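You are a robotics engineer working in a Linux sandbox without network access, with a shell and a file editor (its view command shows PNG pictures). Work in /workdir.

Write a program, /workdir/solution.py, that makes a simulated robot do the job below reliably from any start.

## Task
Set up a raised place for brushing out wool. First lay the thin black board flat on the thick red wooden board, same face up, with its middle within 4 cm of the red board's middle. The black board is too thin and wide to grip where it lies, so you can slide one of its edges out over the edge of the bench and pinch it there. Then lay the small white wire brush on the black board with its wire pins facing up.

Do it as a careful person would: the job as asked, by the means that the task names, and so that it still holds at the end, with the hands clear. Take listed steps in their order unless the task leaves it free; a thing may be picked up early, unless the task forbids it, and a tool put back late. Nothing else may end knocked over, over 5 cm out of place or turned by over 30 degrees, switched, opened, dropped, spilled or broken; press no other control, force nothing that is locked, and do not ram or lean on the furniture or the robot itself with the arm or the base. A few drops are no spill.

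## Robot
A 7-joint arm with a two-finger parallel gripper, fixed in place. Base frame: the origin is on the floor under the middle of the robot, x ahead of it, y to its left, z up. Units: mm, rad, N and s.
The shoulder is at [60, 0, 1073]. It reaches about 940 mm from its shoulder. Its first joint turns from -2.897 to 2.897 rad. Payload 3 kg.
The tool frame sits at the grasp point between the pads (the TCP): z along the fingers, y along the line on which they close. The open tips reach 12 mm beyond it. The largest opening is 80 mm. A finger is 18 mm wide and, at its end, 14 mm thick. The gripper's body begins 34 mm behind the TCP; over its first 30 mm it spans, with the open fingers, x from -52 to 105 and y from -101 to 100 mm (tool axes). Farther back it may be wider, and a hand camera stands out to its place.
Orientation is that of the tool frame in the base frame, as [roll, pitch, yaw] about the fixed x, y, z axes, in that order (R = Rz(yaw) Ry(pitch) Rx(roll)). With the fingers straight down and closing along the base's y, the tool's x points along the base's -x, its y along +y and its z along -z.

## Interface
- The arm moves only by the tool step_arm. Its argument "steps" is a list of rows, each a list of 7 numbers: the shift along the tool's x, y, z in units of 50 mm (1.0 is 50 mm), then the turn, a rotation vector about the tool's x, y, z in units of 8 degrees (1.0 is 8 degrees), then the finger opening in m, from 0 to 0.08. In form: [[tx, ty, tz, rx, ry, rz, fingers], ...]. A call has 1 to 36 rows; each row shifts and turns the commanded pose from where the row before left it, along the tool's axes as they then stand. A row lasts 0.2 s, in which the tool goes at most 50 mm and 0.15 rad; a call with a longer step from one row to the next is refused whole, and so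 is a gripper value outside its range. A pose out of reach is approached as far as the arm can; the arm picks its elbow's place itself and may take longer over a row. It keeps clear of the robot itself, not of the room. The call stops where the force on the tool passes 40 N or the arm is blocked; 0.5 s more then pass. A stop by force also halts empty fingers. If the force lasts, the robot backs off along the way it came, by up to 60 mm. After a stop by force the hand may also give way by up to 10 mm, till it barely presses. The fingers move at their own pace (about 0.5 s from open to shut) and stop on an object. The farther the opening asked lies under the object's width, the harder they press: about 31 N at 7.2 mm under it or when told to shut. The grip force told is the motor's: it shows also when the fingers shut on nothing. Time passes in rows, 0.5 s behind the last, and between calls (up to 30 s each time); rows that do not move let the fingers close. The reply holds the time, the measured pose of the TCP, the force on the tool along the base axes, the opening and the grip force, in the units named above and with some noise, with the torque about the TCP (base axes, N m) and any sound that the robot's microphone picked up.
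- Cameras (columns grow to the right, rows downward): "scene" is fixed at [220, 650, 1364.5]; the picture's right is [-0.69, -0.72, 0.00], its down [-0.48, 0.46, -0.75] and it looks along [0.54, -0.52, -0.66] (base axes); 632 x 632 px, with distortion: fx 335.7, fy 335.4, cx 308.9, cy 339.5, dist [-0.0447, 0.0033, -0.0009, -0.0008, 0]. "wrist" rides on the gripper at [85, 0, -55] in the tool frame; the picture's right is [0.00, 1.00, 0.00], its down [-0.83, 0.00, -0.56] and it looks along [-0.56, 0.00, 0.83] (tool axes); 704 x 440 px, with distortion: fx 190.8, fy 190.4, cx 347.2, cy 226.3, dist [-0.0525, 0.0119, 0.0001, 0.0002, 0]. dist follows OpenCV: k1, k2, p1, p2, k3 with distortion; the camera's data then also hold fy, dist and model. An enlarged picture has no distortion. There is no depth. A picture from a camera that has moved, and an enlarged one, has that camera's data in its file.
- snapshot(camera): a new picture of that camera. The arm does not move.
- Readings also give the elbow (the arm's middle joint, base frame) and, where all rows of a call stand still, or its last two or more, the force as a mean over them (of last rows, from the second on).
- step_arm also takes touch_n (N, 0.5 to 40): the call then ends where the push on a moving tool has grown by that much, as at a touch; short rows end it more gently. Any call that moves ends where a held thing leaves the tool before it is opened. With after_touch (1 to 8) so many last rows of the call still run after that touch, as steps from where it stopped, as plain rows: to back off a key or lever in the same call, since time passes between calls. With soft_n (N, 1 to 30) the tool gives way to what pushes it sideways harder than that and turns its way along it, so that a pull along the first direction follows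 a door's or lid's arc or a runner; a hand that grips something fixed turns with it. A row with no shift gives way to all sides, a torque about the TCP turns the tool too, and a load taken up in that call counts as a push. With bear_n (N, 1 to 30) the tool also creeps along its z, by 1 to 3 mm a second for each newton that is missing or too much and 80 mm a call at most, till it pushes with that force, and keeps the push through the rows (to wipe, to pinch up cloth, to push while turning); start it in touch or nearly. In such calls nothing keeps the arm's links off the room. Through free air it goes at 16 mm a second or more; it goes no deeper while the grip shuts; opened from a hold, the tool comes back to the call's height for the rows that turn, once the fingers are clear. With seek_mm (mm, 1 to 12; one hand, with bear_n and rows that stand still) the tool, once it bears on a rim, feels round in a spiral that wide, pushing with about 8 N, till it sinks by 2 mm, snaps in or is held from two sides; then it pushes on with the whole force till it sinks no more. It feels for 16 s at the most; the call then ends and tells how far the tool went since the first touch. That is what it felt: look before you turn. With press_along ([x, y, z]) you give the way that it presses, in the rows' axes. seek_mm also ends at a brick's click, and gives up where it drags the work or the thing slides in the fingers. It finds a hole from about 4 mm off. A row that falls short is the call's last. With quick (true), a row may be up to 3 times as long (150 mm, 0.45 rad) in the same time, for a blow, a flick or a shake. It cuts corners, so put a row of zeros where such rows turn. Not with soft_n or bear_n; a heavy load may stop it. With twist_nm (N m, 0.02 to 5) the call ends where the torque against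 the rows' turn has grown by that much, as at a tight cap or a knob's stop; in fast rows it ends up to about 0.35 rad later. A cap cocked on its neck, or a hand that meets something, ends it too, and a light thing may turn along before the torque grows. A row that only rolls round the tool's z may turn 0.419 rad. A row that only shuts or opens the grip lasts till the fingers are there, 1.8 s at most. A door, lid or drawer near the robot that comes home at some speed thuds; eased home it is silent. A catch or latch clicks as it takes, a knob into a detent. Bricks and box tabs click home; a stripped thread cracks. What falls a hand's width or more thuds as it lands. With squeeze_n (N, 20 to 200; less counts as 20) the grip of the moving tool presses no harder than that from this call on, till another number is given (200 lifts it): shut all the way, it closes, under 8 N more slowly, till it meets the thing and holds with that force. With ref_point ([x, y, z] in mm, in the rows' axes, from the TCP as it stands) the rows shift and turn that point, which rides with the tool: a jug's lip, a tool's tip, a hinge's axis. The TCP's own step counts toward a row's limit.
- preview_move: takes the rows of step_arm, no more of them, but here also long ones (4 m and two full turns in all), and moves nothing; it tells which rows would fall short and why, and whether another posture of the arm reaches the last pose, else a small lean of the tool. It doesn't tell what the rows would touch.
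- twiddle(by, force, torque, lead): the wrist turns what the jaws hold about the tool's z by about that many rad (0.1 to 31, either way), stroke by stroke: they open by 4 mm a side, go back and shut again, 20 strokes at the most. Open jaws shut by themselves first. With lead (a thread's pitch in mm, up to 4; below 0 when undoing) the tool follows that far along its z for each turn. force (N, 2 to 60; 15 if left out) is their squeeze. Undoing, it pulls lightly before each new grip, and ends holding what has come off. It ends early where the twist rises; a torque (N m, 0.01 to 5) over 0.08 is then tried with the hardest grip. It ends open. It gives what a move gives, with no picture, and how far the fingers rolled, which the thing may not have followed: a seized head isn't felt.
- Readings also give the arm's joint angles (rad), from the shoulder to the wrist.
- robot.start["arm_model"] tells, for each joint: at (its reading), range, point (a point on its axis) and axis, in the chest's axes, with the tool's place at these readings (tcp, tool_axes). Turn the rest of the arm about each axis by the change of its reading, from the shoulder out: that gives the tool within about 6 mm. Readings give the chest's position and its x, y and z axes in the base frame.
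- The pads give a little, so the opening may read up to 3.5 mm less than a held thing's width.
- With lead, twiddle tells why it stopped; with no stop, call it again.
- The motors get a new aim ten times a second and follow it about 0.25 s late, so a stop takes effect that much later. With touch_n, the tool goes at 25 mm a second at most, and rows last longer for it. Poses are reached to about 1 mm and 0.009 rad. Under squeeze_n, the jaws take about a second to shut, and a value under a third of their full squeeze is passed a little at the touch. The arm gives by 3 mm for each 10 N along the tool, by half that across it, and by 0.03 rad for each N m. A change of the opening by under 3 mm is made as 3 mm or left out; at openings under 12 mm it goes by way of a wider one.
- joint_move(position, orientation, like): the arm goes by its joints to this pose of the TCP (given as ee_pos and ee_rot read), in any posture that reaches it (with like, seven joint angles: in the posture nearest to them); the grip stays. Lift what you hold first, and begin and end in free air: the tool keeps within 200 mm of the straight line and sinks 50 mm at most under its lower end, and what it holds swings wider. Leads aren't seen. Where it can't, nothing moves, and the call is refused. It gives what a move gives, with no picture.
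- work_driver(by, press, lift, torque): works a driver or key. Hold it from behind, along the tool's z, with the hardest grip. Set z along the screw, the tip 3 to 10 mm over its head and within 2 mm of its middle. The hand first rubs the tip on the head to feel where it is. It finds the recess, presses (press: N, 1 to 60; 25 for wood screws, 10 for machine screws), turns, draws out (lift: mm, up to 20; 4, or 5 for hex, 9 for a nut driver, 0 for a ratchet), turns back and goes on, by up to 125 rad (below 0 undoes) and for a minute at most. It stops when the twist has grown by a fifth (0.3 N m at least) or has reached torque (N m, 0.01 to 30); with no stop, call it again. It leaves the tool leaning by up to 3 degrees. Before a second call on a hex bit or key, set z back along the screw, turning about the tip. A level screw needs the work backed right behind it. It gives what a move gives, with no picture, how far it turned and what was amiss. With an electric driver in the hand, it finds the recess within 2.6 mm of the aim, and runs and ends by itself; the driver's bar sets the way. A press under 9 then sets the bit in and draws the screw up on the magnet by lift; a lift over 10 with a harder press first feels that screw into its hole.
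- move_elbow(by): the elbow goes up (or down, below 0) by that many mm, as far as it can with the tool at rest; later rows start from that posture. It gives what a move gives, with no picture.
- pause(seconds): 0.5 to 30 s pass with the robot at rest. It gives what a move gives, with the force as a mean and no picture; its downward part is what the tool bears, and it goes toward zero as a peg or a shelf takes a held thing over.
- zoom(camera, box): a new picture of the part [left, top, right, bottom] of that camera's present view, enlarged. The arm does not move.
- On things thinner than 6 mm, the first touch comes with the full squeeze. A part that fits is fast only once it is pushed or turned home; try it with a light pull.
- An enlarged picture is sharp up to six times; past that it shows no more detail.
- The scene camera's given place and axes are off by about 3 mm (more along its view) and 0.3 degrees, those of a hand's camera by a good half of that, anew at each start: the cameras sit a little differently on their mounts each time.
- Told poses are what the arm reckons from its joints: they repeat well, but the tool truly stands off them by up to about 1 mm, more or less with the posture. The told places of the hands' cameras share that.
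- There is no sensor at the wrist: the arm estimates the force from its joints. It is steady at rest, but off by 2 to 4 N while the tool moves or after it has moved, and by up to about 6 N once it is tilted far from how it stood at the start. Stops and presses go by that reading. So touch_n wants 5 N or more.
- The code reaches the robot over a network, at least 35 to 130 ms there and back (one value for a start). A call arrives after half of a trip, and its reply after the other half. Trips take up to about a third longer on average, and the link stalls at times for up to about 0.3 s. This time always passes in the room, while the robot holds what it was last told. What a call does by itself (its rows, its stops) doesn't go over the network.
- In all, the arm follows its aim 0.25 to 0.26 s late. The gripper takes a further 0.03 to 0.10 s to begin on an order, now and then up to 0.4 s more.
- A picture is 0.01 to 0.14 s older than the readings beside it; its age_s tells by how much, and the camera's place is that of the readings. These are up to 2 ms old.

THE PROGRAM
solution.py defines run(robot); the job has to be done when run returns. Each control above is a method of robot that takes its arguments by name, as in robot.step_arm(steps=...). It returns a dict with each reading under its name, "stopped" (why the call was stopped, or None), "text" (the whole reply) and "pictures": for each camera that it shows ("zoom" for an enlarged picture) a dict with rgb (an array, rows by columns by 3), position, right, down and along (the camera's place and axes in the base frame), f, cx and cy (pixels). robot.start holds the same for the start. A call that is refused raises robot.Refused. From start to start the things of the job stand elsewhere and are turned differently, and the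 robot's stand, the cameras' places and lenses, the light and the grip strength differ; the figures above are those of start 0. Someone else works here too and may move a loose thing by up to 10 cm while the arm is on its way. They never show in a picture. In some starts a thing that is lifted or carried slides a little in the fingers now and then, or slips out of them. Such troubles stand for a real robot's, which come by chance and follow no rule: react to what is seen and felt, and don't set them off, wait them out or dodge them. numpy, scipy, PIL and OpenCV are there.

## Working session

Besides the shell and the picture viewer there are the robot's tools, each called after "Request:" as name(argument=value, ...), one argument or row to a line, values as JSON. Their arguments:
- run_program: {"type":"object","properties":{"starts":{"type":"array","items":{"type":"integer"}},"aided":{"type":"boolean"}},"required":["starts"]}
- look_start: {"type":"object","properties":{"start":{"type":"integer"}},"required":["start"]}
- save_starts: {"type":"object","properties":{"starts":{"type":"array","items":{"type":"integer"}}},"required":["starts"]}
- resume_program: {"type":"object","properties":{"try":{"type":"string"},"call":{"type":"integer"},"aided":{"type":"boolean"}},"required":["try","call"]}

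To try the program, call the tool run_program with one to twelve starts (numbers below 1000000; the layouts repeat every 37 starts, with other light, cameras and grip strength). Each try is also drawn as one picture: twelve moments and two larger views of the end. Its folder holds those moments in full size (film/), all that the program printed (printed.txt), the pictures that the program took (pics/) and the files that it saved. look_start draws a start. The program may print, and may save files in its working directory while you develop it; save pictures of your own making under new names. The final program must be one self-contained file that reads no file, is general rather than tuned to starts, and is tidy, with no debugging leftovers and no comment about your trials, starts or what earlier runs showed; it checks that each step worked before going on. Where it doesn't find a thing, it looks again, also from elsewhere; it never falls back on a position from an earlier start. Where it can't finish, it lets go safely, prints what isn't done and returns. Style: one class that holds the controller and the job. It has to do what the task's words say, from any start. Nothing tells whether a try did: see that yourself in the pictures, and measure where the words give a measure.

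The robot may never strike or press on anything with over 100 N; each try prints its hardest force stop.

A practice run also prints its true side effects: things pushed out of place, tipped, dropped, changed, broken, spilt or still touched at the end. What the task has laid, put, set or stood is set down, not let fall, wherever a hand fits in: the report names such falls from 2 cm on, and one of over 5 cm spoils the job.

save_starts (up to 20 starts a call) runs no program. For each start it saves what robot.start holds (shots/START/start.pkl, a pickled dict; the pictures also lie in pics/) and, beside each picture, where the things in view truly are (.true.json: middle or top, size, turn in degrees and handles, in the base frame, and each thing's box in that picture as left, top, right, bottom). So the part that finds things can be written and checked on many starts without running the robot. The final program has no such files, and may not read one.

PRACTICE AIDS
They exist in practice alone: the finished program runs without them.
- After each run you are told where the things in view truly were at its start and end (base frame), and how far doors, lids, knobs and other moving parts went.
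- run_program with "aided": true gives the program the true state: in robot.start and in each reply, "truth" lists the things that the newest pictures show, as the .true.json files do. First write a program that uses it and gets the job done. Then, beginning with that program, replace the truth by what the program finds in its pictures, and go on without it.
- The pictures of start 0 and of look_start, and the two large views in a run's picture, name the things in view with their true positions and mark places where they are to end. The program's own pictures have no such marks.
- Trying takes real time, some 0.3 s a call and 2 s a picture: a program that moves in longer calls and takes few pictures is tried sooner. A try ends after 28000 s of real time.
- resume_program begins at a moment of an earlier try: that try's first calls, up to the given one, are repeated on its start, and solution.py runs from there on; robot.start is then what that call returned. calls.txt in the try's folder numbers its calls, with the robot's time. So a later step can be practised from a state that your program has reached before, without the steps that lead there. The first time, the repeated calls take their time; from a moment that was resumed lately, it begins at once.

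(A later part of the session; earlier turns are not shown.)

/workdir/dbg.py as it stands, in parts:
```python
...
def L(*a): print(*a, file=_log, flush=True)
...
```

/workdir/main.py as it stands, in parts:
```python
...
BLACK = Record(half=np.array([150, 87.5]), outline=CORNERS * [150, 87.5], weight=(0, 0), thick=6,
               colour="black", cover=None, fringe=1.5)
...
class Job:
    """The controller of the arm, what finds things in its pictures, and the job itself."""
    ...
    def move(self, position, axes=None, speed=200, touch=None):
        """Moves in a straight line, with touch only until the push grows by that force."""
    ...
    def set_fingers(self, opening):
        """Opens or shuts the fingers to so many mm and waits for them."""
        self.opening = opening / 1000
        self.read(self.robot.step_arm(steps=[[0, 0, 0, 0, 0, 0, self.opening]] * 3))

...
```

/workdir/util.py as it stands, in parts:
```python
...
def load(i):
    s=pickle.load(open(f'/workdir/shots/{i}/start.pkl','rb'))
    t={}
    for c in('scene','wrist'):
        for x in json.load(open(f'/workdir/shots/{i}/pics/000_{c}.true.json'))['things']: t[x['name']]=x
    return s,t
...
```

Request:
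run_program(
  starts=[70,73,43],
  aided=true,
)

```text
start 70: the program ran to its end; ended at 86 s after 54 calls; force stops 0; side effects: none; picture: runs/014_start70/film.png
truly, at the start (base frame, mm): black sorting board middle [559.0, 64.0, 803.0], turned -45.0 degrees; red wooden board middle [353.0, 311.0, 809.0], turned 45.0 degrees; wire slicker brush middle [668.0, 294.0, 812.0], turned 45.0 degrees; cross-tip screwdriver middle [409.0, 494.0, 813.0], turned -41.0 degrees; card drawer middle [665.0, 85.0, 695.0], slid to 0.0 (shut 0.0, open 300.0)
truly, at the end (base frame, mm): black sorting board middle [352.0, 312.0, 821.0], turned -45.0 degrees; red wooden board middle [353.0, 311.0, 809.0], turned 45.0 degrees; wire slicker brush middle [353.0, 310.0, 837.0], turned 45.0 degrees; cross-tip screwdriver middle [409.0, 494.0, 813.0], turned -41.0 degrees; thin gap gauge middle [447.0, 547.0, 807.0], turned -48.0 degrees; tool drawer middle [311.0, 439.0, 695.0], slid to 0.0 (shut 0.0, open 300.0); hand brush middle [491.0, 675.0, 839.0], turned -39.0 degrees; wool scale tare button middle [246.0, 670.0, 819.0], slid to -0.0 (shut 0.0, open 2.0)
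truly, parts that move: card drawer slides from 0 (shut) to 300 (open) mm: 0 at the start, 0 to 0 on the way, 0 at the end; tool drawer slides from 0 (shut) to 300 (open) mm: 0 at the start, 0 to 0 on the way, 0 at the end; wool scale tare button slides from 0 (shut) to 2 (open) mm: -0 at the start, -0 to -0 on the way, -0 at the end; small drum turns from 0 (shut) to 360 (open) degrees: 0 at the start, 0 to 0 on the way, 0 at the end; wing drawer slides from 0 (shut) to 300 (open) mm: 0 at the start, 0 to 0 on the way, 0 at the end; pulley side bearing block slides from -2 (shut) to 4 (open) mm: 0.1 at the start, 0.1 to 0.1 on the way, 0.1 at the end; pulley side front block screw turns from 0 (shut) to 360 (open) degrees: -0 at the start, -0 to -0 on the way, -0 at the end
Done.

start 73: the program ran to its end; ended at 92 s after 60 calls; force stops 0; side effects: none; picture: runs/014_start73/film.png
truly, at the start (base frame, mm): black sorting board middle [523.0, 99.0, 803.0], turned -45.0 degrees; red wooden board middle [318.0, 346.0, 809.0], turned 45.0 degrees; wire slicker brush middle [633.0, 329.0, 812.0], turned 45.0 degrees; cross-tip screwdriver middle [374.0, 529.0, 813.0], turned -41.0 degrees; thin gap gauge middle [412.0, 582.0, 807.0], turned -48.0 degrees; hand brush middle [456.0, 710.0, 839.0], turned -39.0 degrees
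truly, at the end (base frame, mm): black sorting board middle [315.0, 346.0, 821.0], turned -45.0 degrees; red wooden board middle [318.0, 346.0, 809.0], turned 45.0 degrees; wire slicker brush middle [313.0, 344.0, 837.0], turned 45.0 degrees; cross-tip screwdriver middle [374.0, 529.0, 813.0], turned -41.0 degrees; thin gap gauge middle [412.0, 582.0, 807.0], turned -48.0 degrees; hand brush middle [456.0, 710.0, 839.0], turned -39.0 degrees; wool scale tare button middle [211.0, 705.0, 819.0], slid to -0.0 (shut 0.0, open 2.0)
truly, parts that move: wool scale tare button slides from 0 (shut) to 2 (open) mm: -0 at the start, -0 to -0 on the way, -0 at the end; small drum turns from 0 (shut) to 360 (open) degrees: 0 at the start, 0 to 0 on the way, 0 at the end; tool drawer slides from 0 (shut) to 300 (open) mm: 0 at the start, 0 to 0 on the way, 0 at the end; card drawer slides from 0 (shut) to 300 (open) mm: 0 at the start, 0 to 0 on the way, 0 at the end; pulley side front block screw turns from 0 (shut) to 360 (open) degrees: -0 at the start, -0 to -0 on the way, -0 at the end; pulley side bearing block slides from -2 (shut) to 4 (open) mm: 0.1 at the start, 0.1 to 0.1 on the way, 0.1 at the end; pulley side rear block screw turns from 0 (shut) to 360 (open) degrees: -0 at the start, -0 to -0 on the way, -0 at the end; pulley side rear cap screw turns from 0 (shut) to 360 (open) degrees: -0 at the start, -0 to -0 on the way, -0 at the end
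Done.

start 43: the program ran to its end; ended at 104 s after 64 calls; force stops 0; side effects: none; picture: runs/014_start43/film.png
truly, at the start (base frame, mm): black sorting board middle [488.0, 134.0, 803.0], turned -45.0 degrees; red wooden board middle [283.0, 382.0, 809.0], turned 45.0 degrees; wire slicker brush middle [598.0, 364.0, 812.0], turned 45.0 degrees
truly, at the end (base frame, mm): black sorting board middle [285.0, 382.0, 821.0], turned -45.0 degrees; red wooden board middle [283.0, 382.0, 809.0], turned 45.0 degrees; wire slicker brush middle [284.0, 384.0, 837.0], turned 45.0 degrees; cross-tip screwdriver middle [338.0, 565.0, 813.0], turned -41.0 degrees; thin gap gauge middle [377.0, 617.0, 807.0], turned -48.0 degrees; hand brush middle [421.0, 746.0, 839.0], turned -39.0 degrees; wool scale tare button middle [176.0, 740.0, 819.0], slid to -0.0 (shut 0.0, open 2.0)
truly, parts that move: wool scale tare button slides from 0 (shut) to 2 (open) mm: -0 at the start, -0 to -0 on the way, -0 at the end; small drum turns from 0 (shut) to 360 (open) degrees: 0 at the start, 0 to 0 on the way, 0 at the end; pulley side front block screw turns from 0 (shut) to 360 (open) degrees: -0 at the start, -0 to -0 on the way, -0 at the end; tool drawer slides from 0 (shut) to 300 (open) mm: 0 at the start, 0 to 0 on the way, 0 at the end; card drawer slides from 0 (shut) to 300 (open) mm: 0 at the start, 0 to 0 on the way, 0 at the end; pulley side bearing block slides from -2 (shut) to 4 (open) mm: 0.1 at the start, 0.1 to 0.1 on the way, 0.1 at the end; pulley side rear block screw turns from 0 (shut) to 360 (open) degrees: -0 at the start, -0 to -0 on the way, -0 at the end
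Done.
```

```bash
cd /workdir && cp main.py main_v5.py && cat > exp/drop.py <<'E'

# ---- test hook: the board is let go part of the way ----
import os
_bear = Job.bear
_state = {'done': False}
def bear(self, width, *moves):
    if width == BLACK.thick and len(moves) == 3 and not _state['done']:
        _state['done'] = True
        share = SHARES[int(self.robot.start['pictures']['wrist']['rgb'].sum()) % len(SHARES)]
        L('TEST drop at', share)
        self.move(*moves[0])
        if share > 1: self.move(*moves[1]); goal, share = moves[2], share - 1
        else: goal = moves[1]
        turn = Rotation.from_matrix(goal[1] @ self.aim_axes.T).as_rotvec()
        self.move(self.aim + share * (goal[0] - self.aim), Rotation.from_rotvec(turn * share).as_matrix() @ self.aim_axes, 80)
        self.opening = 0.012
        self.move(self.aim - 40 * self.aim_axes[:, 2], speed=150)
        self.set_fingers(0)
        return False
    return _bear(self, width, *moves)
Job.bear = bear
E
(cat main.py dbg.py; echo "SHARES=[0.1,0.3,0.5,0.7,0.85,1.0,1.5]"; cat exp/drop.py) > solution.py
```

```text
(no output)
```

Request:
run_program(
  starts=[1,2,6,9,33,22],
  aided=true,
)

```text
start 1: the program ran to its end; ended at 113 s after 70 calls; force stops 0; side effects: none; picture: runs/015_start1/film.png
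truly, at the start (base frame, mm): black sorting board middle [559.0, 134.0, 803.0], turned -45.0 degrees; red wooden board middle [354.0, 382.0, 809.0], turned 45.0 degrees; wire slicker brush middle [668.0, 364.0, 812.0], turned 45.0 degrees; cross-tip screwdriver middle [409.0, 565.0, 813.0], turned -41.0 degrees; wool scale tare button middle [247.0, 740.0, 819.0], slid to -0.0 (shut 0.0, open 2.0); thin gap gauge middle [447.0, 617.0, 807.0], turned -48.0 degrees; tool drawer middle [311.0, 509.0, 695.0], slid to 0.0 (shut 0.0, open 300.0)
truly, at the end (base frame, mm): black sorting board middle [354.0, 382.0, 821.0], turned -46.0 degrees; red wooden board middle [354.0, 382.0, 809.0], turned 45.0 degrees; wire slicker brush middle [352.0, 382.0, 837.0], turned 44.0 degrees; cross-tip screwdriver middle [409.0, 565.0, 813.0], turned -41.0 degrees; thin gap gauge middle [447.0, 617.0, 807.0], turned -48.0 degrees; tool drawer middle [311.0, 509.0, 695.0], slid to 0.0 (shut 0.0, open 300.0); hand brush middle [492.0, 746.0, 839.0], turned -39.0 degrees; wool scale tare button middle [247.0, 740.0, 819.0], slid to -0.0 (shut 0.0, open 2.0)
truly, parts that move: wool scale tare button slides from 0 (shut) to 2 (open) mm: -0 at the start, -0 to -0 on the way, -0 at the end; tool drawer slides from 0 (shut) to 300 (open) mm: 0 at the start, 0 to 0 on the way, 0 at the end; card drawer slides from 0 (shut) to 300 (open) mm: 0 at the start, 0 to 0 on the way, 0 at the end; small drum turns from 0 (shut) to 360 (open) degrees: 0 at the start, 0 to 0 on the way, 0 at the end; wing drawer slides from 0 (shut) to 300 (open) mm: 0 at the start, 0 to 0 on the way, 0 at the end; pulley side bearing block slides from -2 (shut) to 4 (open) mm: 0.1 at the start, 0.1 to 0.1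 on the way, 0.1 at the end; pulley side rear cap screw turns from 0 (shut) to 360 (open) degrees: -0 at the start, -0 to -0 on the way, -0 at the end; pulley side front block screw turns from 0 (shut) to 360 (open) degrees: -0 at the start, -0 to -0 on the way, -0 at the end
Done.

start 2: the program ran to its end; ended at 113 s after 72 calls; force stops 0; side effects: none; picture: runs/015_start2/film.png
truly, at the start (base frame, mm): black sorting board middle [594.0, 99.0, 803.0], turned -45.0 degrees; red wooden board middle [389.0, 347.0, 809.0], turned 45.0 degrees; wire slicker brush middle [703.0, 329.0, 812.0], turned 45.0 degrees; cross-tip screwdriver middle [444.0, 530.0, 813.0], turned -41.0 degrees; wool scale tare button middle [282.0, 705.0, 819.0], slid to -0.0 (shut 0.0, open 2.0); thin gap gauge middle [483.0, 582.0, 807.0], turned -48.0 degrees; tool drawer middle [347.0, 474.0, 695.0], slid to 0.0 (shut 0.0, open 300.0); wool scale middle [297.0, 806.0, 809.0], turned -41.0 degrees; hand brush middle [527.0, 711.0, 839.0], turned -39.0 degrees
truly, at the end (base frame, mm): black sorting board middle [384.0, 345.0, 821.0], turned -45.0 degrees; red wooden board middle [389.0, 347.0, 809.0], turned 45.0 degrees; wire slicker brush middle [383.0, 339.0, 837.0], turned 44.0 degrees; cross-tip screwdriver middle [444.0, 530.0, 813.0], turned -41.0 degrees; thin gap gauge middle [483.0, 582.0, 807.0], turned -48.0 degrees; tool drawer middle [347.0, 474.0, 695.0], slid to 0.0 (shut 0.0, open 300.0); hand brush middle [527.0, 711.0, 839.0], turned -39.0 degrees; wool scale tare button middle [282.0, 705.0, 819.0], slid to -0.0 (shut 0.0, open 2.0)
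truly, parts that move: wool scale tare button slides from 0 (shut) to 2 (open) mm: -0 at the start, -0 to -0 on the way, -0 at the end; tool drawer slides from 0 (shut) to 300 (open) mm: 0 at the start, 0 to 0 on the way, 0 at the end; card drawer slides from 0 (shut) to 300 (open) mm: 0 at the start, 0 to 0 on the way, 0 at the end; small drum turns from 0 (shut) to 360 (open) degrees: 0 at the start, 0 to 0 on the way, 0 at the end; wing drawer slides from 0 (shut) to 300 (open) mm: 0 at the start, 0 to 0 on the way, 0 at the end; pulley side bearing block slides from -2 (shut) to 4 (open) mm: 0.1 at the start, 0.1 to 0.1 on the way, 0.1 at the end; pulley side rear cap screw turns from 0 (shut) to 360 (open) degrees: -0 at the start, -0 to -0 on the way, -0 at the end; pulley side front block screw turns from 0 (shut) to 360 (open) degrees: -0 at the start, -0 to -0 on the way, -0 at the end
Done.

start 6: the program ran to its end; ended at 128 s after 82 calls; force stops 0; side effects: none; picture: runs/015_start6/film.png
truly, at the start (base frame, mm): black sorting board middle [488.0, 134.0, 803.0], turned -45.0 degrees; red wooden board middle [283.0, 382.0, 809.0], turned 45.0 degrees; wire slicker brush middle [598.0, 364.0, 812.0], turned 45.0 degrees
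truly, at the end (base frame, mm): black sorting board middle [284.0, 382.0, 821.0], turned -45.0 degrees; red wooden board middle [283.0, 382.0, 809.0], turned 45.0 degrees; wire slicker brush middle [283.0, 382.0, 837.0], turned 46.0 degrees; cross-tip screwdriver middle [338.0, 565.0, 813.0], turned -41.0 degrees; thin gap gauge middle [377.0, 617.0, 807.0], turned -48.0 degrees; hand brush middle [421.0, 746.0, 839.0], turned -39.0 degrees; wool scale tare button middle [176.0, 740.0, 819.0], slid to -0.0 (shut 0.0, open 2.0)
truly, parts that move: wool scale tare button slides from 0 (shut) to 2 (open) mm: -0 at the start, -0 to -0 on the way, -0 at the end; small drum turns from 0 (shut) to 360 (open) degrees: 0 at the start, 0 to 0 on the way, 0 at the end; tool drawer slides from 0 (shut) to 300 (open) mm: 0 at the start, 0 to 0 on the way, 0 at the end; card drawer slides from 0 (shut) to 300 (open) mm: 0 at the start, 0 to 0 on the way, 0 at the end; pulley side bearing block slides from -2 (shut) to 4 (open) mm: 0.1 at the start, 0.1 to 0.1 on the way, 0.1 at the end; pulley side front block screw turns from 0 (shut) to 360 (open) degrees: -0 at the start, -0 to -0 on the way, -0 at the end
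Done.

start 9: the program ran to its end; ended at 142 s after 84 calls; force stops 0; side effects: none; picture: runs/015_start9/film.png
truly, at the start (base frame, mm): black sorting board middle [665.0, 99.0, 803.0], turned -45.0 degrees; red wooden board middle [459.0, 347.0, 809.0], turned 45.0 degrees; wire slicker brush middle [774.0, 329.0, 812.0], turned 45.0 degrees
truly, at the end (base frame, mm): black sorting board middle [460.0, 346.0, 821.0], turned -46.0 degrees; red wooden board middle [459.0, 347.0, 809.0], turned 45.0 degrees; wire slicker brush middle [461.0, 347.0, 837.0], turned 44.0 degrees; cross-tip screwdriver middle [517.0, 533.0, 813.0], turned -38.0 degrees; thin gap gauge middle [553.0, 582.0, 807.0], turned -48.0 degrees; hand brush middle [597.0, 711.0, 839.0], turned -39.0 degrees; wool scale tare button middle [353.0, 705.0, 819.0], slid to -0.0 (shut 0.0, open 2.0)
truly, parts that move: tool drawer slides from 0 (shut) to 300 (open) mm: 0 at the start, 0 to 0 on the way, 0 at the end; wool scale tare button slides from 0 (shut) to 2 (open) mm: -0 at the start, -0 to -0 on the way, -0 at the end; small drum turns from 0 (shut) to 360 (open) degrees: 0 at the start, 0 to 0 on the way, 0 at the end; pulley side front block screw turns from 0 (shut) to 360 (open) degrees: -0 at the start, -0 to -0 on the way, -0 at the end; card drawer slides from 0 (shut) to 300 (open) mm: 0 at the start, 0 to 0 on the way, 0 at the end; pulley side bearing block slides from -2 (shut) to 4 (open) mm: 0.1 at the start, 0.1 to 0.1 on the way, 0.1 at the end; pulley side rear cap screw turns from 0 (shut) to 360 (open) degrees: -0 at the start, -0 to -0 on the way, -0 at the end
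Done.

start 33: the program ran to its end; ended at 109 s after 70 calls; force stops 0; side effects: none; picture: runs/015_start33/film.png
truly, at the start (base frame, mm): black sorting board middle [559.0, 64.0, 803.0], turned -45.0 degrees; red wooden board middle [353.0, 311.0, 809.0], turned 45.0 degrees; wire slicker brush middle [668.0, 294.0, 812.0], turned 45.0 degrees; card drawer middle [665.0, 85.0, 695.0], slid to 0.0 (shut 0.0, open 300.0)
truly, at the end (base frame, mm): black sorting board middle [350.0, 311.0, 821.0], turned -45.0 degrees; red wooden board middle [353.0, 311.0, 809.0], turned 45.0 degrees; wire slicker brush middle [349.0, 308.0, 837.0], turned 44.0 degrees; cross-tip screwdriver middle [409.0, 494.0, 813.0], turned -41.0 degrees; thin gap gauge middle [447.0, 547.0, 807.0], turned -48.0 degrees; hand brush middle [491.0, 675.0, 839.0], turned -39.0 degrees; wool scale tare button middle [246.0, 670.0, 819.0], slid to -0.0 (shut 0.0, open 2.0)
truly, parts that move: card drawer slides from 0 (shut) to 300 (open) mm: 0 at the start, 0 to 0 on the way, 0 at the end; wool scale tare button slides from 0 (shut) to 2 (open) mm: -0 at the start, -0 to -0 on the way, -0 at the end; small drum turns from 0 (shut) to 360 (open) degrees: 0 at the start, 0 to 0 on the way, 0 at the end; tool drawer slides from 0 (shut) to 300 (open) mm: 0 at the start, 0 to 0 on the way, 0 at the end; pulley side front block screw turns from 0 (shut) to 360 (open) degrees: -0 at the start, -0 to -0 on the way, -0 at the end; pulley side bearing block slides from -2 (shut) to 4 (open) mm: 0.1 at the start, 0.1 to 0.1 on the way, 0.1 at the end; pulley side rear cap screw turns from 0 (shut) to 360 (open) degrees: -0 at the start, -0 to -0 on the way,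 -0 at the end
Done.

start 22: the program ran to its end; ended at 118 s after 70 calls; force stops 0; side effects: none; picture: runs/015_start22/film.png
truly, at the start (base frame, mm): black sorting board middle [665.0, 170.0, 803.0], turned -45.0 degrees; red wooden board middle [459.0, 417.0, 809.0], turned 45.0 degrees; wire slicker brush middle [774.0, 400.0, 812.0], turned 45.0 degrees
truly, at the end (base frame, mm): black sorting board middle [462.0, 418.0, 821.0], turned -46.0 degrees; red wooden board middle [459.0, 417.0, 809.0], turned 45.0 degrees; wire slicker brush middle [467.0, 422.0, 837.0], turned 45.0 degrees; cross-tip screwdriver middle [515.0, 600.0, 813.0], turned -41.0 degrees; thin gap gauge middle [553.0, 653.0, 807.0], turned -48.0 degrees; tool drawer middle [417.0, 545.0, 695.0], slid to 0.0 (shut 0.0, open 300.0); hand brush middle [597.0, 781.0, 839.0], turned -39.0 degrees; wool scale tare button middle [352.0, 776.0, 819.0], slid to -0.0 (shut 0.0, open 2.0)
truly, parts that move: tool drawer slides from 0 (shut) to 300 (open) mm: 0 at the start, 0 to 0 on the way, 0 at the end; card drawer slides from 0 (shut) to 300 (open) mm: 0 at the start, 0 to 0 on the way, 0 at the end; small drum turns from 0 (shut) to 360 (open) degrees: 0 at the start, 0 to 0 on the way, 0 at the end; wing drawer slides from 0 (shut) to 300 (open) mm: 0 at the start, 0 to 0 on the way, 0 at the end; wool scale tare button slides from 0 (shut) to 2 (open) mm: -0 at the start, -0 to -0 on the way, -0 at the end; pulley side rear cap screw turns from 0 (shut) to 360 (open) degrees: -0 at the start, -0 to -0 on the way, -0 at the end; pulley side front block screw turns from 0 (shut) to 360 (open) degrees: -0 at the start, -0 to -0 on the way, -0 at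 the end; pulley side bearing block slides from -2 (shut) to 4 (open) mm: 0.1 at the start, 0.1 to 0.1 on the way, 0.1 at the end
Done.
```

```bash
cd /workdir && for s in 1 2 6 9 33 22; do echo == $s; grep -E "TEST|^> (sl|ca|ce)|BLACK|plan_carry|out of reach|limit" runs/015_start$s/log.txt | sed -n '5,30p' | awk '!/miss [0-7]\.[0-9]$/' | cut -c1-150; done
```

```text
== 1
> carry
TEST drop at 0.1
    BLACK black [300.7 439.3 800.2] yaw 132.2 sh 0.80 iv 1.00 su 93 fr 2.5 ERR [ 0.2 -1.3  0.2] 0.2 tilt 0 miss 324.7
  < plan_carry {'merit': 39.35, 'margin': 48.95, 'side': 1.0, 'pick': array([560.3, -47.9, 803.7]), 'put': array([331. , 189.9, 821.2]), 'posture': ar
> carry
    BLACK black [ -6.  466.4 818.2] yaw 122.0 sh 0.73 iv 1.00 su 85 fr 2.4 ERR [ 8.1 -1.7  0.2] -0.0 tilt 0 miss 53.2
> centre
== 2
> carry
TEST drop at 0.5
    BLACK black [350.7 432.4 800.4] yaw 133.1 sh 0.96 iv 1.00 su 157 fr 1.6 ERR [-0.8 -3.8  0.4] 0.1 tilt 0 miss 330.4
  < plan_carry {'merit': 39.87, 'margin': 47.89, 'side': 1.0, 'pick': array([593.1, -87.5, 803.9]), 'put': array([362.8, 155.5, 821.4]), 'posture': ar
> carry
    BLACK black [ 34.1 462.7 818.4] yaw 123.2 sh 0.85 iv 1.00 su 150 fr 1.5 ERR [ 1.6 -4.   0.4] 0.2 tilt 0 miss 53.3
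> centre
== 6
> carry
TEST drop at 0.85
    BLACK black [248.1 383.8 800.4] yaw 135.2 sh 0.92 iv 1.00 su 152 fr 1.7 ERR [-0.8 -0.9  0.4] 0.2 tilt 0 miss 328.7
  < plan_carry {'merit': 34.84, 'margin': 42.2, 'side': 1.0, 'pick': array([491.6, -47.8, 803.9]), 'put': array([277.9, 172.1, 821.4]), 'posture': arr
> carry
    BLACK black [-41.2 409.9 818.4] yaw 125.3 sh 0.84 iv 1.00 su 150 fr 1.6 ERR [ 1.2 -1.6  0.4] 0.3 tilt 0 miss 65.5
> centre
    BLACK black [-52.5 470.  818.4] yaw 135.1 sh 0.99 iv 1.00 su 172 fr 1.6 ERR [-0.2 -1.   0.4] 0.1 tilt 0 miss 17.2
> centre
== 9
> carry
TEST drop at 0.7
    BLACK black [396. 486. 800.] yaw 132.2 sh 1.00 iv 1.00 su 174 fr 1.2 ERR [-2.8 -1.9  0. ] 0.2 tilt 0 miss 327.4
  < plan_carry {'merit': 39.87, 'margin': 47.78, 'side': 1.0, 'pick': array([660.8, -82.2, 803.5]), 'put': array([432.6, 159.3, 821. ]), 'posture': ar
> carry
    BLACK black [ 82.  518.2 818. ] yaw 122.5 sh 0.71 iv 1.00 su 154 fr 0.7 ERR [-0.  -0.8  0. ] -0.5 tilt 0 miss 50.9
> centre
== 33
> carry
TEST drop at 0.85
    BLACK black [350.9 388.6 800.7] yaw 132.1 sh 0.96 iv 1.00 su 160 fr 1.5 ERR [ 0.2 -3.1  0.7] 0.1 tilt 0 miss 327.5
  < plan_carry {'merit': 39.35, 'margin': 49.78, 'side': 1.0, 'pick': array([ 559.7, -119.3,  804.2]), 'put': array([328.2, 120.7, 821.7]), 'posture':
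> carry
    BLACK black [ 36.8 415.7 818.7] yaw 122.2 sh 0.81 iv 1.00 su 148 fr 1.9 ERR [ 4.3 -2.9  0.7] 0.2 tilt 0 miss 51.7
> centre
== 22
> carry
TEST drop at 1.0
    BLACK black [345.4 548.5 800.1] yaw 130.8 sh 0.97 iv 1.00 su 165 fr 1.7 ERR [1.  0.5 0.1] -0.2 tilt 0 miss 319.6
  < plan_carry {'merit': 39.87, 'margin': 50.56, 'side': 1.0, 'pick': array([665.7,  -3.1, 803.6]), 'put': array([435.4, 229.4, 821.1]), 'posture': ar
> carry
    BLACK black [ 36.8 570.3 818.1] yaw 121.4 sh 0.70 iv 1.00 su 148 fr 1.9 ERR [4.3 1.8 0.1] 0.4 tilt 0 miss 51.0
> centre
```

```bash
cd /workdir && cat > /tmp/sd.py <<'E'
import sys,glob,pickle
sys.path.insert(0,'/workdir')
import main
for f in sorted(glob.glob(sys.argv[1]+'/view*.pkl')):
    d=pickle.load(open(f,'rb')); t=d['truth']
    print(f[-10:],d['why'],{k:(t[k]['centre'],t[k]['yaw']) for k in t if k in('cross-tip','wire','black')})
E
python3 /tmp/sd.py runs/015_start9; awk '/> centre/{c++} c>=1' runs/015_start9/log.txt | grep -v "< fit" | cut -c1-170 | head -70
```

```text
view00.pkl spot_red {'black': ([665.0, 99.0, 803.0], -45.0), 'wire': ([774.0, 329.0, 812.0], 45.0)}
view01.pkl spot_red {'black': ([665.0, 99.0, 803.0], -45.0), 'wire': ([774.0, 329.0, 812.0], 45.0)}
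view02.pkl survey {'black': ([665.0, 99.0, 803.0], -45.0), 'wire': ([774.0, 329.0, 812.0], 45.0), 'cross-tip': ([515.0, 530.0, 813.0], -41.0)}
view03.pkl look_at_boards {'black': ([665.0, 99.0, 803.0], -45.0), 'wire': ([774.0, 329.0, 812.0], 45.0), 'cross-tip': ([515.0, 530.0, 813.0], -41.0)}
view04.pkl shove {'black': ([665.0, 99.0, 803.0], -45.0), 'wire': ([774.0, 329.0, 812.0], 45.0), 'cross-tip': ([515.0, 530.0, 813.0], -41.0)}
view05.pkl look_at_boards {'black': ([622.0, 57.0, 803.0], -45.0), 'wire': ([774.0, 329.0, 812.0], 45.0), 'cross-tip': ([515.0, 530.0, 813.0], -41.0)}
view06.pkl look_at_boards {'black': ([627.0, 63.0, 803.0], -48.0), 'wire': ([774.0, 329.0, 812.0], 45.0), 'cross-tip': ([515.0, 530.0, 813.0], -41.0)}
view07.pkl look_at_boards {'black': ([425.0, 309.0, 821.0], -57.0), 'wire': ([774.0, 329.0, 812.0], 45.0), 'cross-tip': ([515.0, 530.0, 813.0], -41.0)}
view08.pkl shove {'black': ([425.0, 309.0, 821.0], -57.0), 'wire': ([774.0, 329.0, 812.0], 45.0), 'cross-tip': ([515.0, 530.0, 813.0], -41.0)}
view09.pkl look_at_boards {'black': ([460.0, 346.0, 821.0], -46.0), 'wire': ([774.0, 329.0, 812.0], 45.0), 'cross-tip': ([515.0, 530.0, 813.0], -41.0)}
view10.pkl look_for_brush {'black': ([460.0, 346.0, 821.0], -46.0), 'wire': ([774.0, 329.0, 812.0], 45.0), 'cross-tip': ([515.0, 530.0, 813.0], -41.0)}
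view11.pkl reach_brush {'black': ([460.0, 346.0, 821.0], -46.0), 'wire': ([774.0, 329.0, 812.0], 45.0), 'cross-tip': ([515.0, 530.0, 813.0], -41.0)}
view12.pkl reach_brush {'black': ([460.0, 346.0, 821.0], -46.0), 'wire': ([774.0, 329.0, 812.0], 45.0), 'cross-tip': ([515.0, 530.0, 813.0], -41.0)}
view13.pkl look_at_boards {'black': ([460.0, 346.0, 821.0], -46.0), 'wire': ([627.0, 373.0, 821.0], 46.0), 'cross-tip': ([517.0, 532.0, 813.0], -38.0)}
view14.pkl reach_brush {'black': ([460.0, 346.0, 821.0], -46.0), 'wire': ([627.0, 373.0, 821.0], 46.0), 'cross-tip': ([517.0, 532.0, 813.0], -38.0)}
view15.pkl reach_brush {'black': ([460.0, 346.0, 821.0], -46.0), 'wire': ([627.0, 373.0, 821.0], 46.0), 'cross-tip': ([517.0, 532.0, 813.0], -38.0)}
view16.pkl look_at_boards {'black': ([460.0, 346.0, 821.0], -46.0), 'wire': ([461.0, 347.0, 837.0], 44.0), 'cross-tip': ([517.0, 533.0, 813.0], -38.0)}
> centre
   45 step_ t76.5 [ 58.7 413.7 899.7] F[0.4, -0.2, -0.4] gap 79.8/0.1 q[ 0.7 -0.2  0.1  2.8  0.   0.5  0.2]  
   46 snapshot {'camera': 'wrist'}
   view 8 shove
   47 step_ t77.7 [ 58.5 413.7 855.7] F[-0.3, 0.2, -1.1] gap 79.8/0.0 q[ 0.7 -0.   0.1  2.8  0.   0.4  0.2]  
   48 step_ t80.7 [ 58.9 414.3 831.9] F[-0.1, 0.8, -0.5] gap 79.8/0.1 q[ 0.7  0.   0.1  2.8 -0.   0.3  0.2]  
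  < lower_to True
   49 step_ t82.7 [ 78.3 472.3 831.7] F[-0.3, 0.1, -1.2] gap 79.8/0.0 q[ 0.6  0.2  0.1  2.6 -0.   0.4 -0. ]  
   50 step_ t83.5 [ 78.1 467.6 832.4] F[-0.6, -0.6, -1.3] gap 79.8/0.1 q[ 0.6  0.2  0.1  2.6 -0.   0.3 -0. ]  
   51 step_ t84.6 [ 78.3 466.5 889.9] F[-0.4, 0.3, -1.1] gap 79.8/0.1 q[ 0.6 -0.   0.1  2.6  0.   0.5 -0.1]  
   52 step_ t86.2 [  81.   604.  1009.4] F[-0.4, -0.3, -1.5] gap 79.8/0.0 q[ 0.6  0.3  0.1  1.8 -0.   1.4 -0. ]  
   53 snapshot {'camera': 'wrist'}
   view 9 look_at_boards
  < see_boards True
    RED red [ 79.5 568.1 800. ] yaw 134.8 sh 1.00 iv 1.00 su 16 fr -0.0 ERR [ 0.3 -1.9  0. ] -0.2 tilt 0
    BLACK black [ 79.3 568.4 818. ] yaw 133.5 sh 1.00 iv 1.00 su 174 fr 0.8 ERR [-1.3 -1.5  0. ] -0.5 tilt 0 miss 0.4
> look_for_brush
  < see_brush False
   54 step_ t88.8 [ 280.4  781.9 1004.1] F[-0.5, -0.6, -0.7] gap 79.8/0.2 q[ 0.5  0.9  0.   0.9 -0.   1.4 -0.3]  
   55 snapshot {'camera': 'wrist'}
   view 10 look_for_brush
  < see_brush True
    BRUSH white [315.  778.1 800. ] yaw 314.4 sh 0.88 iv 1.00 su 85 fr -0.9 ERR [ 0.4 -1.8  0.5] -0.6 tilt 0 True
  < look_for_brush True
> lay_brush
> reach_brush
  < choose_grip {'spot': [np.float64(-4.0), 0], 'heading': 3.14, 'lean': 0.0, 'width': 30.0, 'opening': 54.0, 'merit': 2.4}
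   56 joint t92.0 [310.6 778.1 969.4] F[-1.2, 0.0, -0.8] gap 79.8/0.1 q[ 0.5  0.9 -0.2  0.9  0.2  1.3  1.2]  
   57 step_ t93.3 [310.8 778.5 889.4] F[-1.0, -0.2, -0.6] gap 53.6/0.1 q[ 0.5  1.  -0.2  1.   0.2  1.2  1.2]  
   58 snapshot {'camera': 'wrist'}
   view 11 reach_brush
   59 step_ t94.7 [308.2 778.  847.6] F[0.0, -0.2, -1.2] gap 53.6/0.1 q[ 0.5  1.1 -0.2  1.   0.2  1.1  1.2]  
   60 snapshot {'camera': 'wrist'}
   view 12 reach_brush
  < reach_brush {'spot': [np.float64(-4.0), 0], 'heading': 3.14, 'lean': 0.0, 'width': 30.0, 'opening': 54.0, 'merit': 2.4}
   61 step_ t98.9 [308.4 778.  814.6] F[0.7, 0.4, 0.0] gap 53.6/0.1 q[ 0.5  1.1 -0.2  1.   0.2  1.1  1.2]  
  < lower_to True
   62 step_ t100.3 [308.5 777.9 814.7] F[0.7, 0.3, -0.1] gap 30.0/35.3 q[ 0.5  1.1 -0.2  1.   0.2  1.1  1.2]  HELD [314.7 778.5 812. ] y45.0 tilt0 [800.0, 825.0]
   63 step_ t101.8 [308.2 777.5 856.1] F[-0.4, -0.6, -2.5] gap 30.0/36.0 q[ 0.5  1.  -0.2  1.   0.2  1.1  1.2]  HELD [311.1 777.8 854. ] y45.0 tilt4 [835.0, 873.0]
   64 step_ t104.4 [147.9 633.  856.6] F[-0.3, 0.4, -0.2] gap 0.0/28.6 q[ 0.8  0.5 -0.2  2.   0.1  0.7  1.3] stopped in row 11: the held thing left the tool; the command 
   65 step_ t106.1 [147.8 633.1 856.7] F[0.1, 0.4, 1.0] gap 54.0/0.2 q[ 0.8  0.5 -0.2  2.   0.1  0.7  1.3]  
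   66 step_ t107.3 [148.  632.8 896.3] F[0.0, 0.4, -0.2] gap 54.0/0.0 q[ 0.8  0.4 -0.2  2.   0.1  0.7  1.3]  
   67 step_ t108.3 [148.2 632.3 970. ] F[0.9, -0.3, -1.9] gap 80.2/0.1 q[ 0.8  0.3 -0.2  2.   0.1  0.9  1.4]  
   68 joint t111.1 [  80.   629.3 1009.5] F[1.1, -0.7, -2.2] gap 80.2/0.1 q[ 0.8  0.4 -0.1  1.7  0.   1.4 -0.1]  
   69 snapshot {'camera': 'wrist'}
   view 13 look_at_boards
  < see_boards True
    RED red [ 79.4 568.1 800. ] yaw 134.9 sh 0.88 iv 1.00 su 17 fr -0.1 ERR [ 0.2 -1.8  0. ] -0.1 tilt 0
    BLACK black [ 78.9 568.1 818. ] yaw 133.5 sh 0.96 iv 1.00 su 174 fr 1.0 ERR [-1.7 -1.8  0. ] -0.5 tilt 0 miss 0.4
> look_for_brush
  < see_brush True
    BRUSH white [180.4 701.1 812.6] yaw 313.7 sh 0.66 iv 0.85 su 62 fr -0.7 LEANS ERR [ 0.8 -6.   4.1] -2.3 tilt 15 True
  < look_for_brush True
> lay_brush
> reach_brush
  < choose_grip {'spot': [-54.5, np.float64(-31.0)], 'heading': 1.57, 'lean': 0.0, 'width': 60.5, 'opening': 80.0, 'merit': -18.98}
   70 joint t116.7 [125.3 671.5 970.2] F[-1.2, 0.1, -0.3] gap 80.2/0.1 q[ 0.3  0.4  0.3  1.8 -0.2  0.9 -3.1]  
   71 step_ t117.7 [124.6 671.  909.8] F[-1.0, 0.5, -1.1] gap 80.2/0.2 q[ 0.3  0.5  0.3  1.9 -0.2  0.8 -3.1]  
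   72 snapshot {'camera': 'wrist'}
   view 14 reach_brush
   73 step_ t119.1 [121.7 673.8 864.2] F[0.2, 0.8, -1.3] gap 80.2/0.1 q[ 0.4  0.6  0.3  1.9 -0.2  0.7 -3.1]  
   74 snapshot {'camera': 'wrist'}
   view 15 reach_brush
  < reach_brush {'spot': [-54.5, np.float64(-31.0)], 'heading': 1.57, 'lean': 0.0, 'width': 60.5, 'opening': 80.0, 'merit': -18.98}
   75 step_ t123.3 [122.1 673.5 832.2] F[0.3, -0.6, -0.6] gap 80.2/0.1 q[ 0.4  0.6  0.3  1.9 -0.3  0.7 -3.1]  
  < lower_to True
   76 step_ t124.7 [122.3 673.5 832.2] F[0.1, -0.3, -0.7] gap 61.2/36.4 q[ 0.4  0.6  0.3  1.9 -0.3  0.7 -3.1]  HELD [177.5 706.4 821. ] y45.0 tilt15 [789.0, 853.0]
   77 step_ t126.2 [121.6 673.2 873.9] F[-0.1, -0.9, -1.4] gap 61.2/35.4 q[ 0.3  0.5  0.3  1.9 -0.2  0.8 -3.1]  HELD [176.8 705.7 863. ] y45.0 tilt15 [831.0, 895.0]
   78 step_ t128.4 [ 23.8 538.3 874.4] F[0.6, -0.6, -1.3] gap 61.2/35.9 q[ 0.4  0.2  0.5  2.4 -0.2  0.5 -2.9]  HELD [ 80.6 568.5 864. ] y43.0 tilt15 [832.0, 896.0]
   79 step_ t132.8 [ 24.1 538.2 840.4] F[-1.7, -1.7, 3.0] gap 60.8/33.8 q[ 0.4  0.3  0.4  2.4 -0.3  0.5 -2.9]  HELD [ 79.9 570.6 839. ] y44.0 tilt3 [822.0, 856.0]
```

```bash
cd /workdir && (cat main.py dbg.py; echo "SHARES=[1.15,1.3,1.45,1.55,1.65,1.75,1.9]"; cat exp/drop.py) > solution.py; cat > brief.sh <<'E'
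for d in runs/$1_*; do echo == $d; grep -E "TEST|^> (sl|ca|ce|lay)|BLACK|plan_carry|out of reach|limit|left the" $d/log.txt | sed -n "${2:-5},40p" | awk '!/miss [0-7]\.[0-9]$/' | sed 's/np.float64//g; s/  */ /g' | cut -c1-130; done
E
```

```text
(no output)
```

Request:
run_program(
  starts=[1,2,6,9,33,22],
  aided=true,
)

```text
start 1: the program ran to its end; ended at 116 s after 71 calls; force stops 0; side effects: none; picture: runs/016_start1/film.png
truly, at the start (base frame, mm): black sorting board middle [559.0, 134.0, 803.0], turned -45.0 degrees; red wooden board middle [354.0, 382.0, 809.0], turned 45.0 degrees; wire slicker brush middle [668.0, 364.0, 812.0], turned 45.0 degrees; cross-tip screwdriver middle [409.0, 565.0, 813.0], turned -41.0 degrees; wool scale tare button middle [247.0, 740.0, 819.0], slid to -0.0 (shut 0.0, open 2.0); thin gap gauge middle [447.0, 617.0, 807.0], turned -48.0 degrees; tool drawer middle [311.0, 509.0, 695.0], slid to 0.0 (shut 0.0, open 300.0)
truly, at the end (base frame, mm): black sorting board middle [356.0, 380.0, 821.0], turned -47.0 degrees; red wooden board middle [354.0, 382.0, 809.0], turned 45.0 degrees; wire slicker brush middle [355.0, 380.0, 837.0], turned 43.0 degrees; cross-tip screwdriver middle [409.0, 565.0, 813.0], turned -41.0 degrees; thin gap gauge middle [447.0, 617.0, 807.0], turned -48.0 degrees; tool drawer middle [311.0, 509.0, 695.0], slid to 0.0 (shut 0.0, open 300.0); hand brush middle [492.0, 746.0, 839.0], turned -39.0 degrees; wool scale tare button middle [247.0, 740.0, 819.0], slid to -0.0 (shut 0.0, open 2.0)
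truly, parts that move: wool scale tare button slides from 0 (shut) to 2 (open) mm: -0 at the start, -0 to -0 on the way, -0 at the end; tool drawer slides from 0 (shut) to 300 (open) mm: 0 at the start, 0 to 0 on the way, 0 at the end; card drawer slides from 0 (shut) to 300 (open) mm: 0 at the start, 0 to 0 on the way, 0 at the end; small drum turns from 0 (shut) to 360 (open) degrees: 0 at the start, 0 to 0 on the way, 0 at the end; wing drawer slides from 0 (shut) to 300 (open) mm: 0 at the start, 0 to 0 on the way, 0 at the end; pulley side bearing block slides from -2 (shut) to 4 (open) mm: 0.1 at the start, 0.1 to 0.1 on the way, 0.1 at the end; pulley side rear cap screw turns from 0 (shut) to 360 (open) degrees: -0 at the start, -0 to -0 on the way, -0 at the end; pulley side front block screw turns from 0 (shut) to 360 (open) degrees: -0 at the start, -0 to -0 on the way, -0 at the end
Done.

start 2: the program ran to its end; ended at 117 s after 71 calls; force stops 0; side effects: none; picture: runs/016_start2/film.png
truly, at the start (base frame, mm): black sorting board middle [594.0, 99.0, 803.0], turned -45.0 degrees; red wooden board middle [389.0, 347.0, 809.0], turned 45.0 degrees; wire slicker brush middle [703.0, 329.0, 812.0], turned 45.0 degrees; cross-tip screwdriver middle [444.0, 530.0, 813.0], turned -41.0 degrees; wool scale tare button middle [282.0, 705.0, 819.0], slid to -0.0 (shut 0.0, open 2.0); thin gap gauge middle [483.0, 582.0, 807.0], turned -48.0 degrees; tool drawer middle [347.0, 474.0, 695.0], slid to 0.0 (shut 0.0, open 300.0); wool scale middle [297.0, 806.0, 809.0], turned -41.0 degrees; hand brush middle [527.0, 711.0, 839.0], turned -39.0 degrees
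truly, at the end (base frame, mm): black sorting board middle [389.0, 345.0, 821.0], turned -48.0 degrees; red wooden board middle [389.0, 347.0, 809.0], turned 45.0 degrees; wire slicker brush middle [384.0, 344.0, 837.0], turned 42.0 degrees; cross-tip screwdriver middle [444.0, 530.0, 813.0], turned -41.0 degrees; thin gap gauge middle [483.0, 582.0, 807.0], turned -48.0 degrees; tool drawer middle [347.0, 474.0, 695.0], slid to 0.0 (shut 0.0, open 300.0); hand brush middle [527.0, 711.0, 839.0], turned -39.0 degrees; wool scale tare button middle [282.0, 705.0, 819.0], slid to -0.0 (shut 0.0, open 2.0)
truly, parts that move: wool scale tare button slides from 0 (shut) to 2 (open) mm: -0 at the start, -0 to -0 on the way, -0 at the end; tool drawer slides from 0 (shut) to 300 (open) mm: 0 at the start, 0 to 0 on the way, 0 at the end; card drawer slides from 0 (shut) to 300 (open) mm: 0 at the start, 0 to 0 on the way, 0 at the end; small drum turns from 0 (shut) to 360 (open) degrees: 0 at the start, 0 to 0 on the way, 0 at the end; wing drawer slides from 0 (shut) to 300 (open) mm: 0 at the start, 0 to 0 on the way, 0 at the end; pulley side bearing block slides from -2 (shut) to 4 (open) mm: 0.1 at the start, 0.1 to 0.1 on the way, 0.1 at the end; pulley side rear cap screw turns from 0 (shut) to 360 (open) degrees: -0 at the start, -0 to -0 on the way, -0 at the end; pulley side front block screw turns from 0 (shut) to 360 (open) degrees: -0 at the start, -0 to -0 on the way, -0 at the end
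Done.

start 6: the program ran to its end; ended at 135 s after 83 calls; force stops 0; side effects: none; picture: runs/016_start6/film.png
truly, at the start (base frame, mm): black sorting board middle [488.0, 134.0, 803.0], turned -45.0 degrees; red wooden board middle [283.0, 382.0, 809.0], turned 45.0 degrees; wire slicker brush middle [598.0, 364.0, 812.0], turned 45.0 degrees
truly, at the end (base frame, mm): black sorting board middle [283.0, 382.0, 821.0], turned -45.0 degrees; red wooden board middle [283.0, 382.0, 809.0], turned 45.0 degrees; wire slicker brush middle [282.0, 383.0, 837.0], turned 46.0 degrees; cross-tip screwdriver middle [338.0, 565.0, 813.0], turned -41.0 degrees; thin gap gauge middle [377.0, 617.0, 807.0], turned -48.0 degrees; hand brush middle [421.0, 746.0, 839.0], turned -39.0 degrees; wool scale tare button middle [176.0, 740.0, 819.0], slid to -0.0 (shut 0.0, open 2.0)
truly, parts that move: wool scale tare button slides from 0 (shut) to 2 (open) mm: -0 at the start, -0 to -0 on the way, -0 at the end; small drum turns from 0 (shut) to 360 (open) degrees: 0 at the start, 0 to 0 on the way, 0 at the end; tool drawer slides from 0 (shut) to 300 (open) mm: 0 at the start, 0 to 0 on the way, 0 at the end; card drawer slides from 0 (shut) to 300 (open) mm: 0 at the start, 0 to 0 on the way, 0 at the end; pulley side bearing block slides from -2 (shut) to 4 (open) mm: 0.1 at the start, 0.1 to 0.1 on the way, 0.1 at the end; pulley side front block screw turns from 0 (shut) to 360 (open) degrees: -0 at the start, -0 to -0 on the way, -0 at the end
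Done.

start 9: the program ran to its end; ended at 126 s after 71 calls; force stops 0; side effects: none; picture: runs/016_start9/film.png
truly, at the start (base frame, mm): black sorting board middle [665.0, 99.0, 803.0], turned -45.0 degrees; red wooden board middle [459.0, 347.0, 809.0], turned 45.0 degrees; wire slicker brush middle [774.0, 329.0, 812.0], turned 45.0 degrees
truly, at the end (base frame, mm): black sorting board middle [459.0, 348.0, 821.0], turned -45.0 degrees; red wooden board middle [459.0, 347.0, 809.0], turned 45.0 degrees; wire slicker brush middle [457.0, 350.0, 837.0], turned 44.0 degrees; cross-tip screwdriver middle [515.0, 530.0, 813.0], turned -41.0 degrees; thin gap gauge middle [553.0, 582.0, 807.0], turned -48.0 degrees; hand brush middle [597.0, 711.0, 839.0], turned -39.0 degrees; wool scale tare button middle [353.0, 705.0, 819.0], slid to -0.0 (shut 0.0, open 2.0)
truly, parts that move: tool drawer slides from 0 (shut) to 300 (open) mm: 0 at the start, 0 to 0 on the way, 0 at the end; wool scale tare button slides from 0 (shut) to 2 (open) mm: -0 at the start, -0 to -0 on the way, -0 at the end; small drum turns from 0 (shut) to 360 (open) degrees: 0 at the start, 0 to 0 on the way, 0 at the end; pulley side front block screw turns from 0 (shut) to 360 (open) degrees: -0 at the start, -0 to -0 on the way, -0 at the end; card drawer slides from 0 (shut) to 300 (open) mm: 0 at the start, 0 to 0 on the way, 0 at the end; pulley side bearing block slides from -2 (shut) to 4 (open) mm: 0.1 at the start, 0.1 to 0.1 on the way, 0.1 at the end; pulley side rear cap screw turns from 0 (shut) to 360 (open) degrees: -0 at the start, -0 to -0 on the way, -0 at the end
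Done.

start 33: the program ran to its end; ended at 125 s after 71 calls; force stops 0; side effects: none; picture: runs/016_start33/film.png
truly, at the start (base frame, mm): black sorting board middle [559.0, 64.0, 803.0], turned -45.0 degrees; red wooden board middle [353.0, 311.0, 809.0], turned 45.0 degrees; wire slicker brush middle [668.0, 294.0, 812.0], turned 45.0 degrees; card drawer middle [665.0, 85.0, 695.0], slid to 0.0 (shut 0.0, open 300.0)
truly, at the end (base frame, mm): black sorting board middle [352.0, 311.0, 821.0], turned -46.0 degrees; red wooden board middle [353.0, 311.0, 809.0], turned 45.0 degrees; wire slicker brush middle [352.0, 309.0, 837.0], turned 44.0 degrees; cross-tip screwdriver middle [409.0, 494.0, 813.0], turned -41.0 degrees; thin gap gauge middle [447.0, 547.0, 807.0], turned -48.0 degrees; hand brush middle [491.0, 675.0, 839.0], turned -39.0 degrees; wool scale tare button middle [246.0, 670.0, 819.0], slid to -0.0 (shut 0.0, open 2.0)
truly, parts that move: card drawer slides from 0 (shut) to 300 (open) mm: 0 at the start, 0 to 0 on the way, 0 at the end; wool scale tare button slides from 0 (shut) to 2 (open) mm: -0 at the start, -0 to -0 on the way, -0 at the end; small drum turns from 0 (shut) to 360 (open) degrees: 0 at the start, 0 to 0 on the way, 0 at the end; pulley side front block screw turns from 0 (shut) to 360 (open) degrees: -0 at the start, -0 to -0 on the way, -0 at the end; tool drawer slides from 0 (shut) to 300 (open) mm: 0 at the start, 0 to 0 on the way, 0 at the end; pulley side bearing block slides from -2 (shut) to 4 (open) mm: 0.1 at the start, 0.1 to 0.1 on the way, 0.1 at the end; pulley side rear cap screw turns from 0 (shut) to 360 (open) degrees: -0 at the start, -0 to -0 on the way,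 -0 at the end
Done.

start 22: the program ran to its end; ended at 129 s after 75 calls; force stops 0; side effects: none; picture: runs/016_start22/film.png
truly, at the start (base frame, mm): black sorting board middle [665.0, 170.0, 803.0], turned -45.0 degrees; red wooden board middle [459.0, 417.0, 809.0], turned 45.0 degrees; wire slicker brush middle [774.0, 400.0, 812.0], turned 45.0 degrees
truly, at the end (base frame, mm): black sorting board middle [464.0, 418.0, 821.0], turned -47.0 degrees; red wooden board middle [459.0, 417.0, 809.0], turned 45.0 degrees; wire slicker brush middle [469.0, 421.0, 837.0], turned 42.0 degrees; cross-tip screwdriver middle [515.0, 600.0, 813.0], turned -41.0 degrees; thin gap gauge middle [553.0, 653.0, 807.0], turned -48.0 degrees; tool drawer middle [417.0, 545.0, 695.0], slid to 0.0 (shut 0.0, open 300.0); hand brush middle [597.0, 781.0, 839.0], turned -39.0 degrees; wool scale tare button middle [352.0, 776.0, 819.0], slid to -0.0 (shut 0.0, open 2.0)
truly, parts that move: tool drawer slides from 0 (shut) to 300 (open) mm: 0 at the start, 0 to 0 on the way, 0 at the end; card drawer slides from 0 (shut) to 300 (open) mm: 0 at the start, 0 to 0 on the way, 0 at the end; small drum turns from 0 (shut) to 360 (open) degrees: 0 at the start, 0 to 0 on the way, 0 at the end; wing drawer slides from 0 (shut) to 300 (open) mm: 0 at the start, 0 to 0 on the way, 0 at the end; wool scale tare button slides from 0 (shut) to 2 (open) mm: -0 at the start, -0 to -0 on the way, -0 at the end; pulley side rear cap screw turns from 0 (shut) to 360 (open) degrees: -0 at the start, -0 to -0 on the way, -0 at the end; pulley side front block screw turns from 0 (shut) to 360 (open) degrees: -0 at the start, -0 to -0 on the way, -0 at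 the end; pulley side bearing block slides from -2 (shut) to 4 (open) mm: 0.1 at the start, 0.1 to 0.1 on the way, 0.1 at the end
Done.
```

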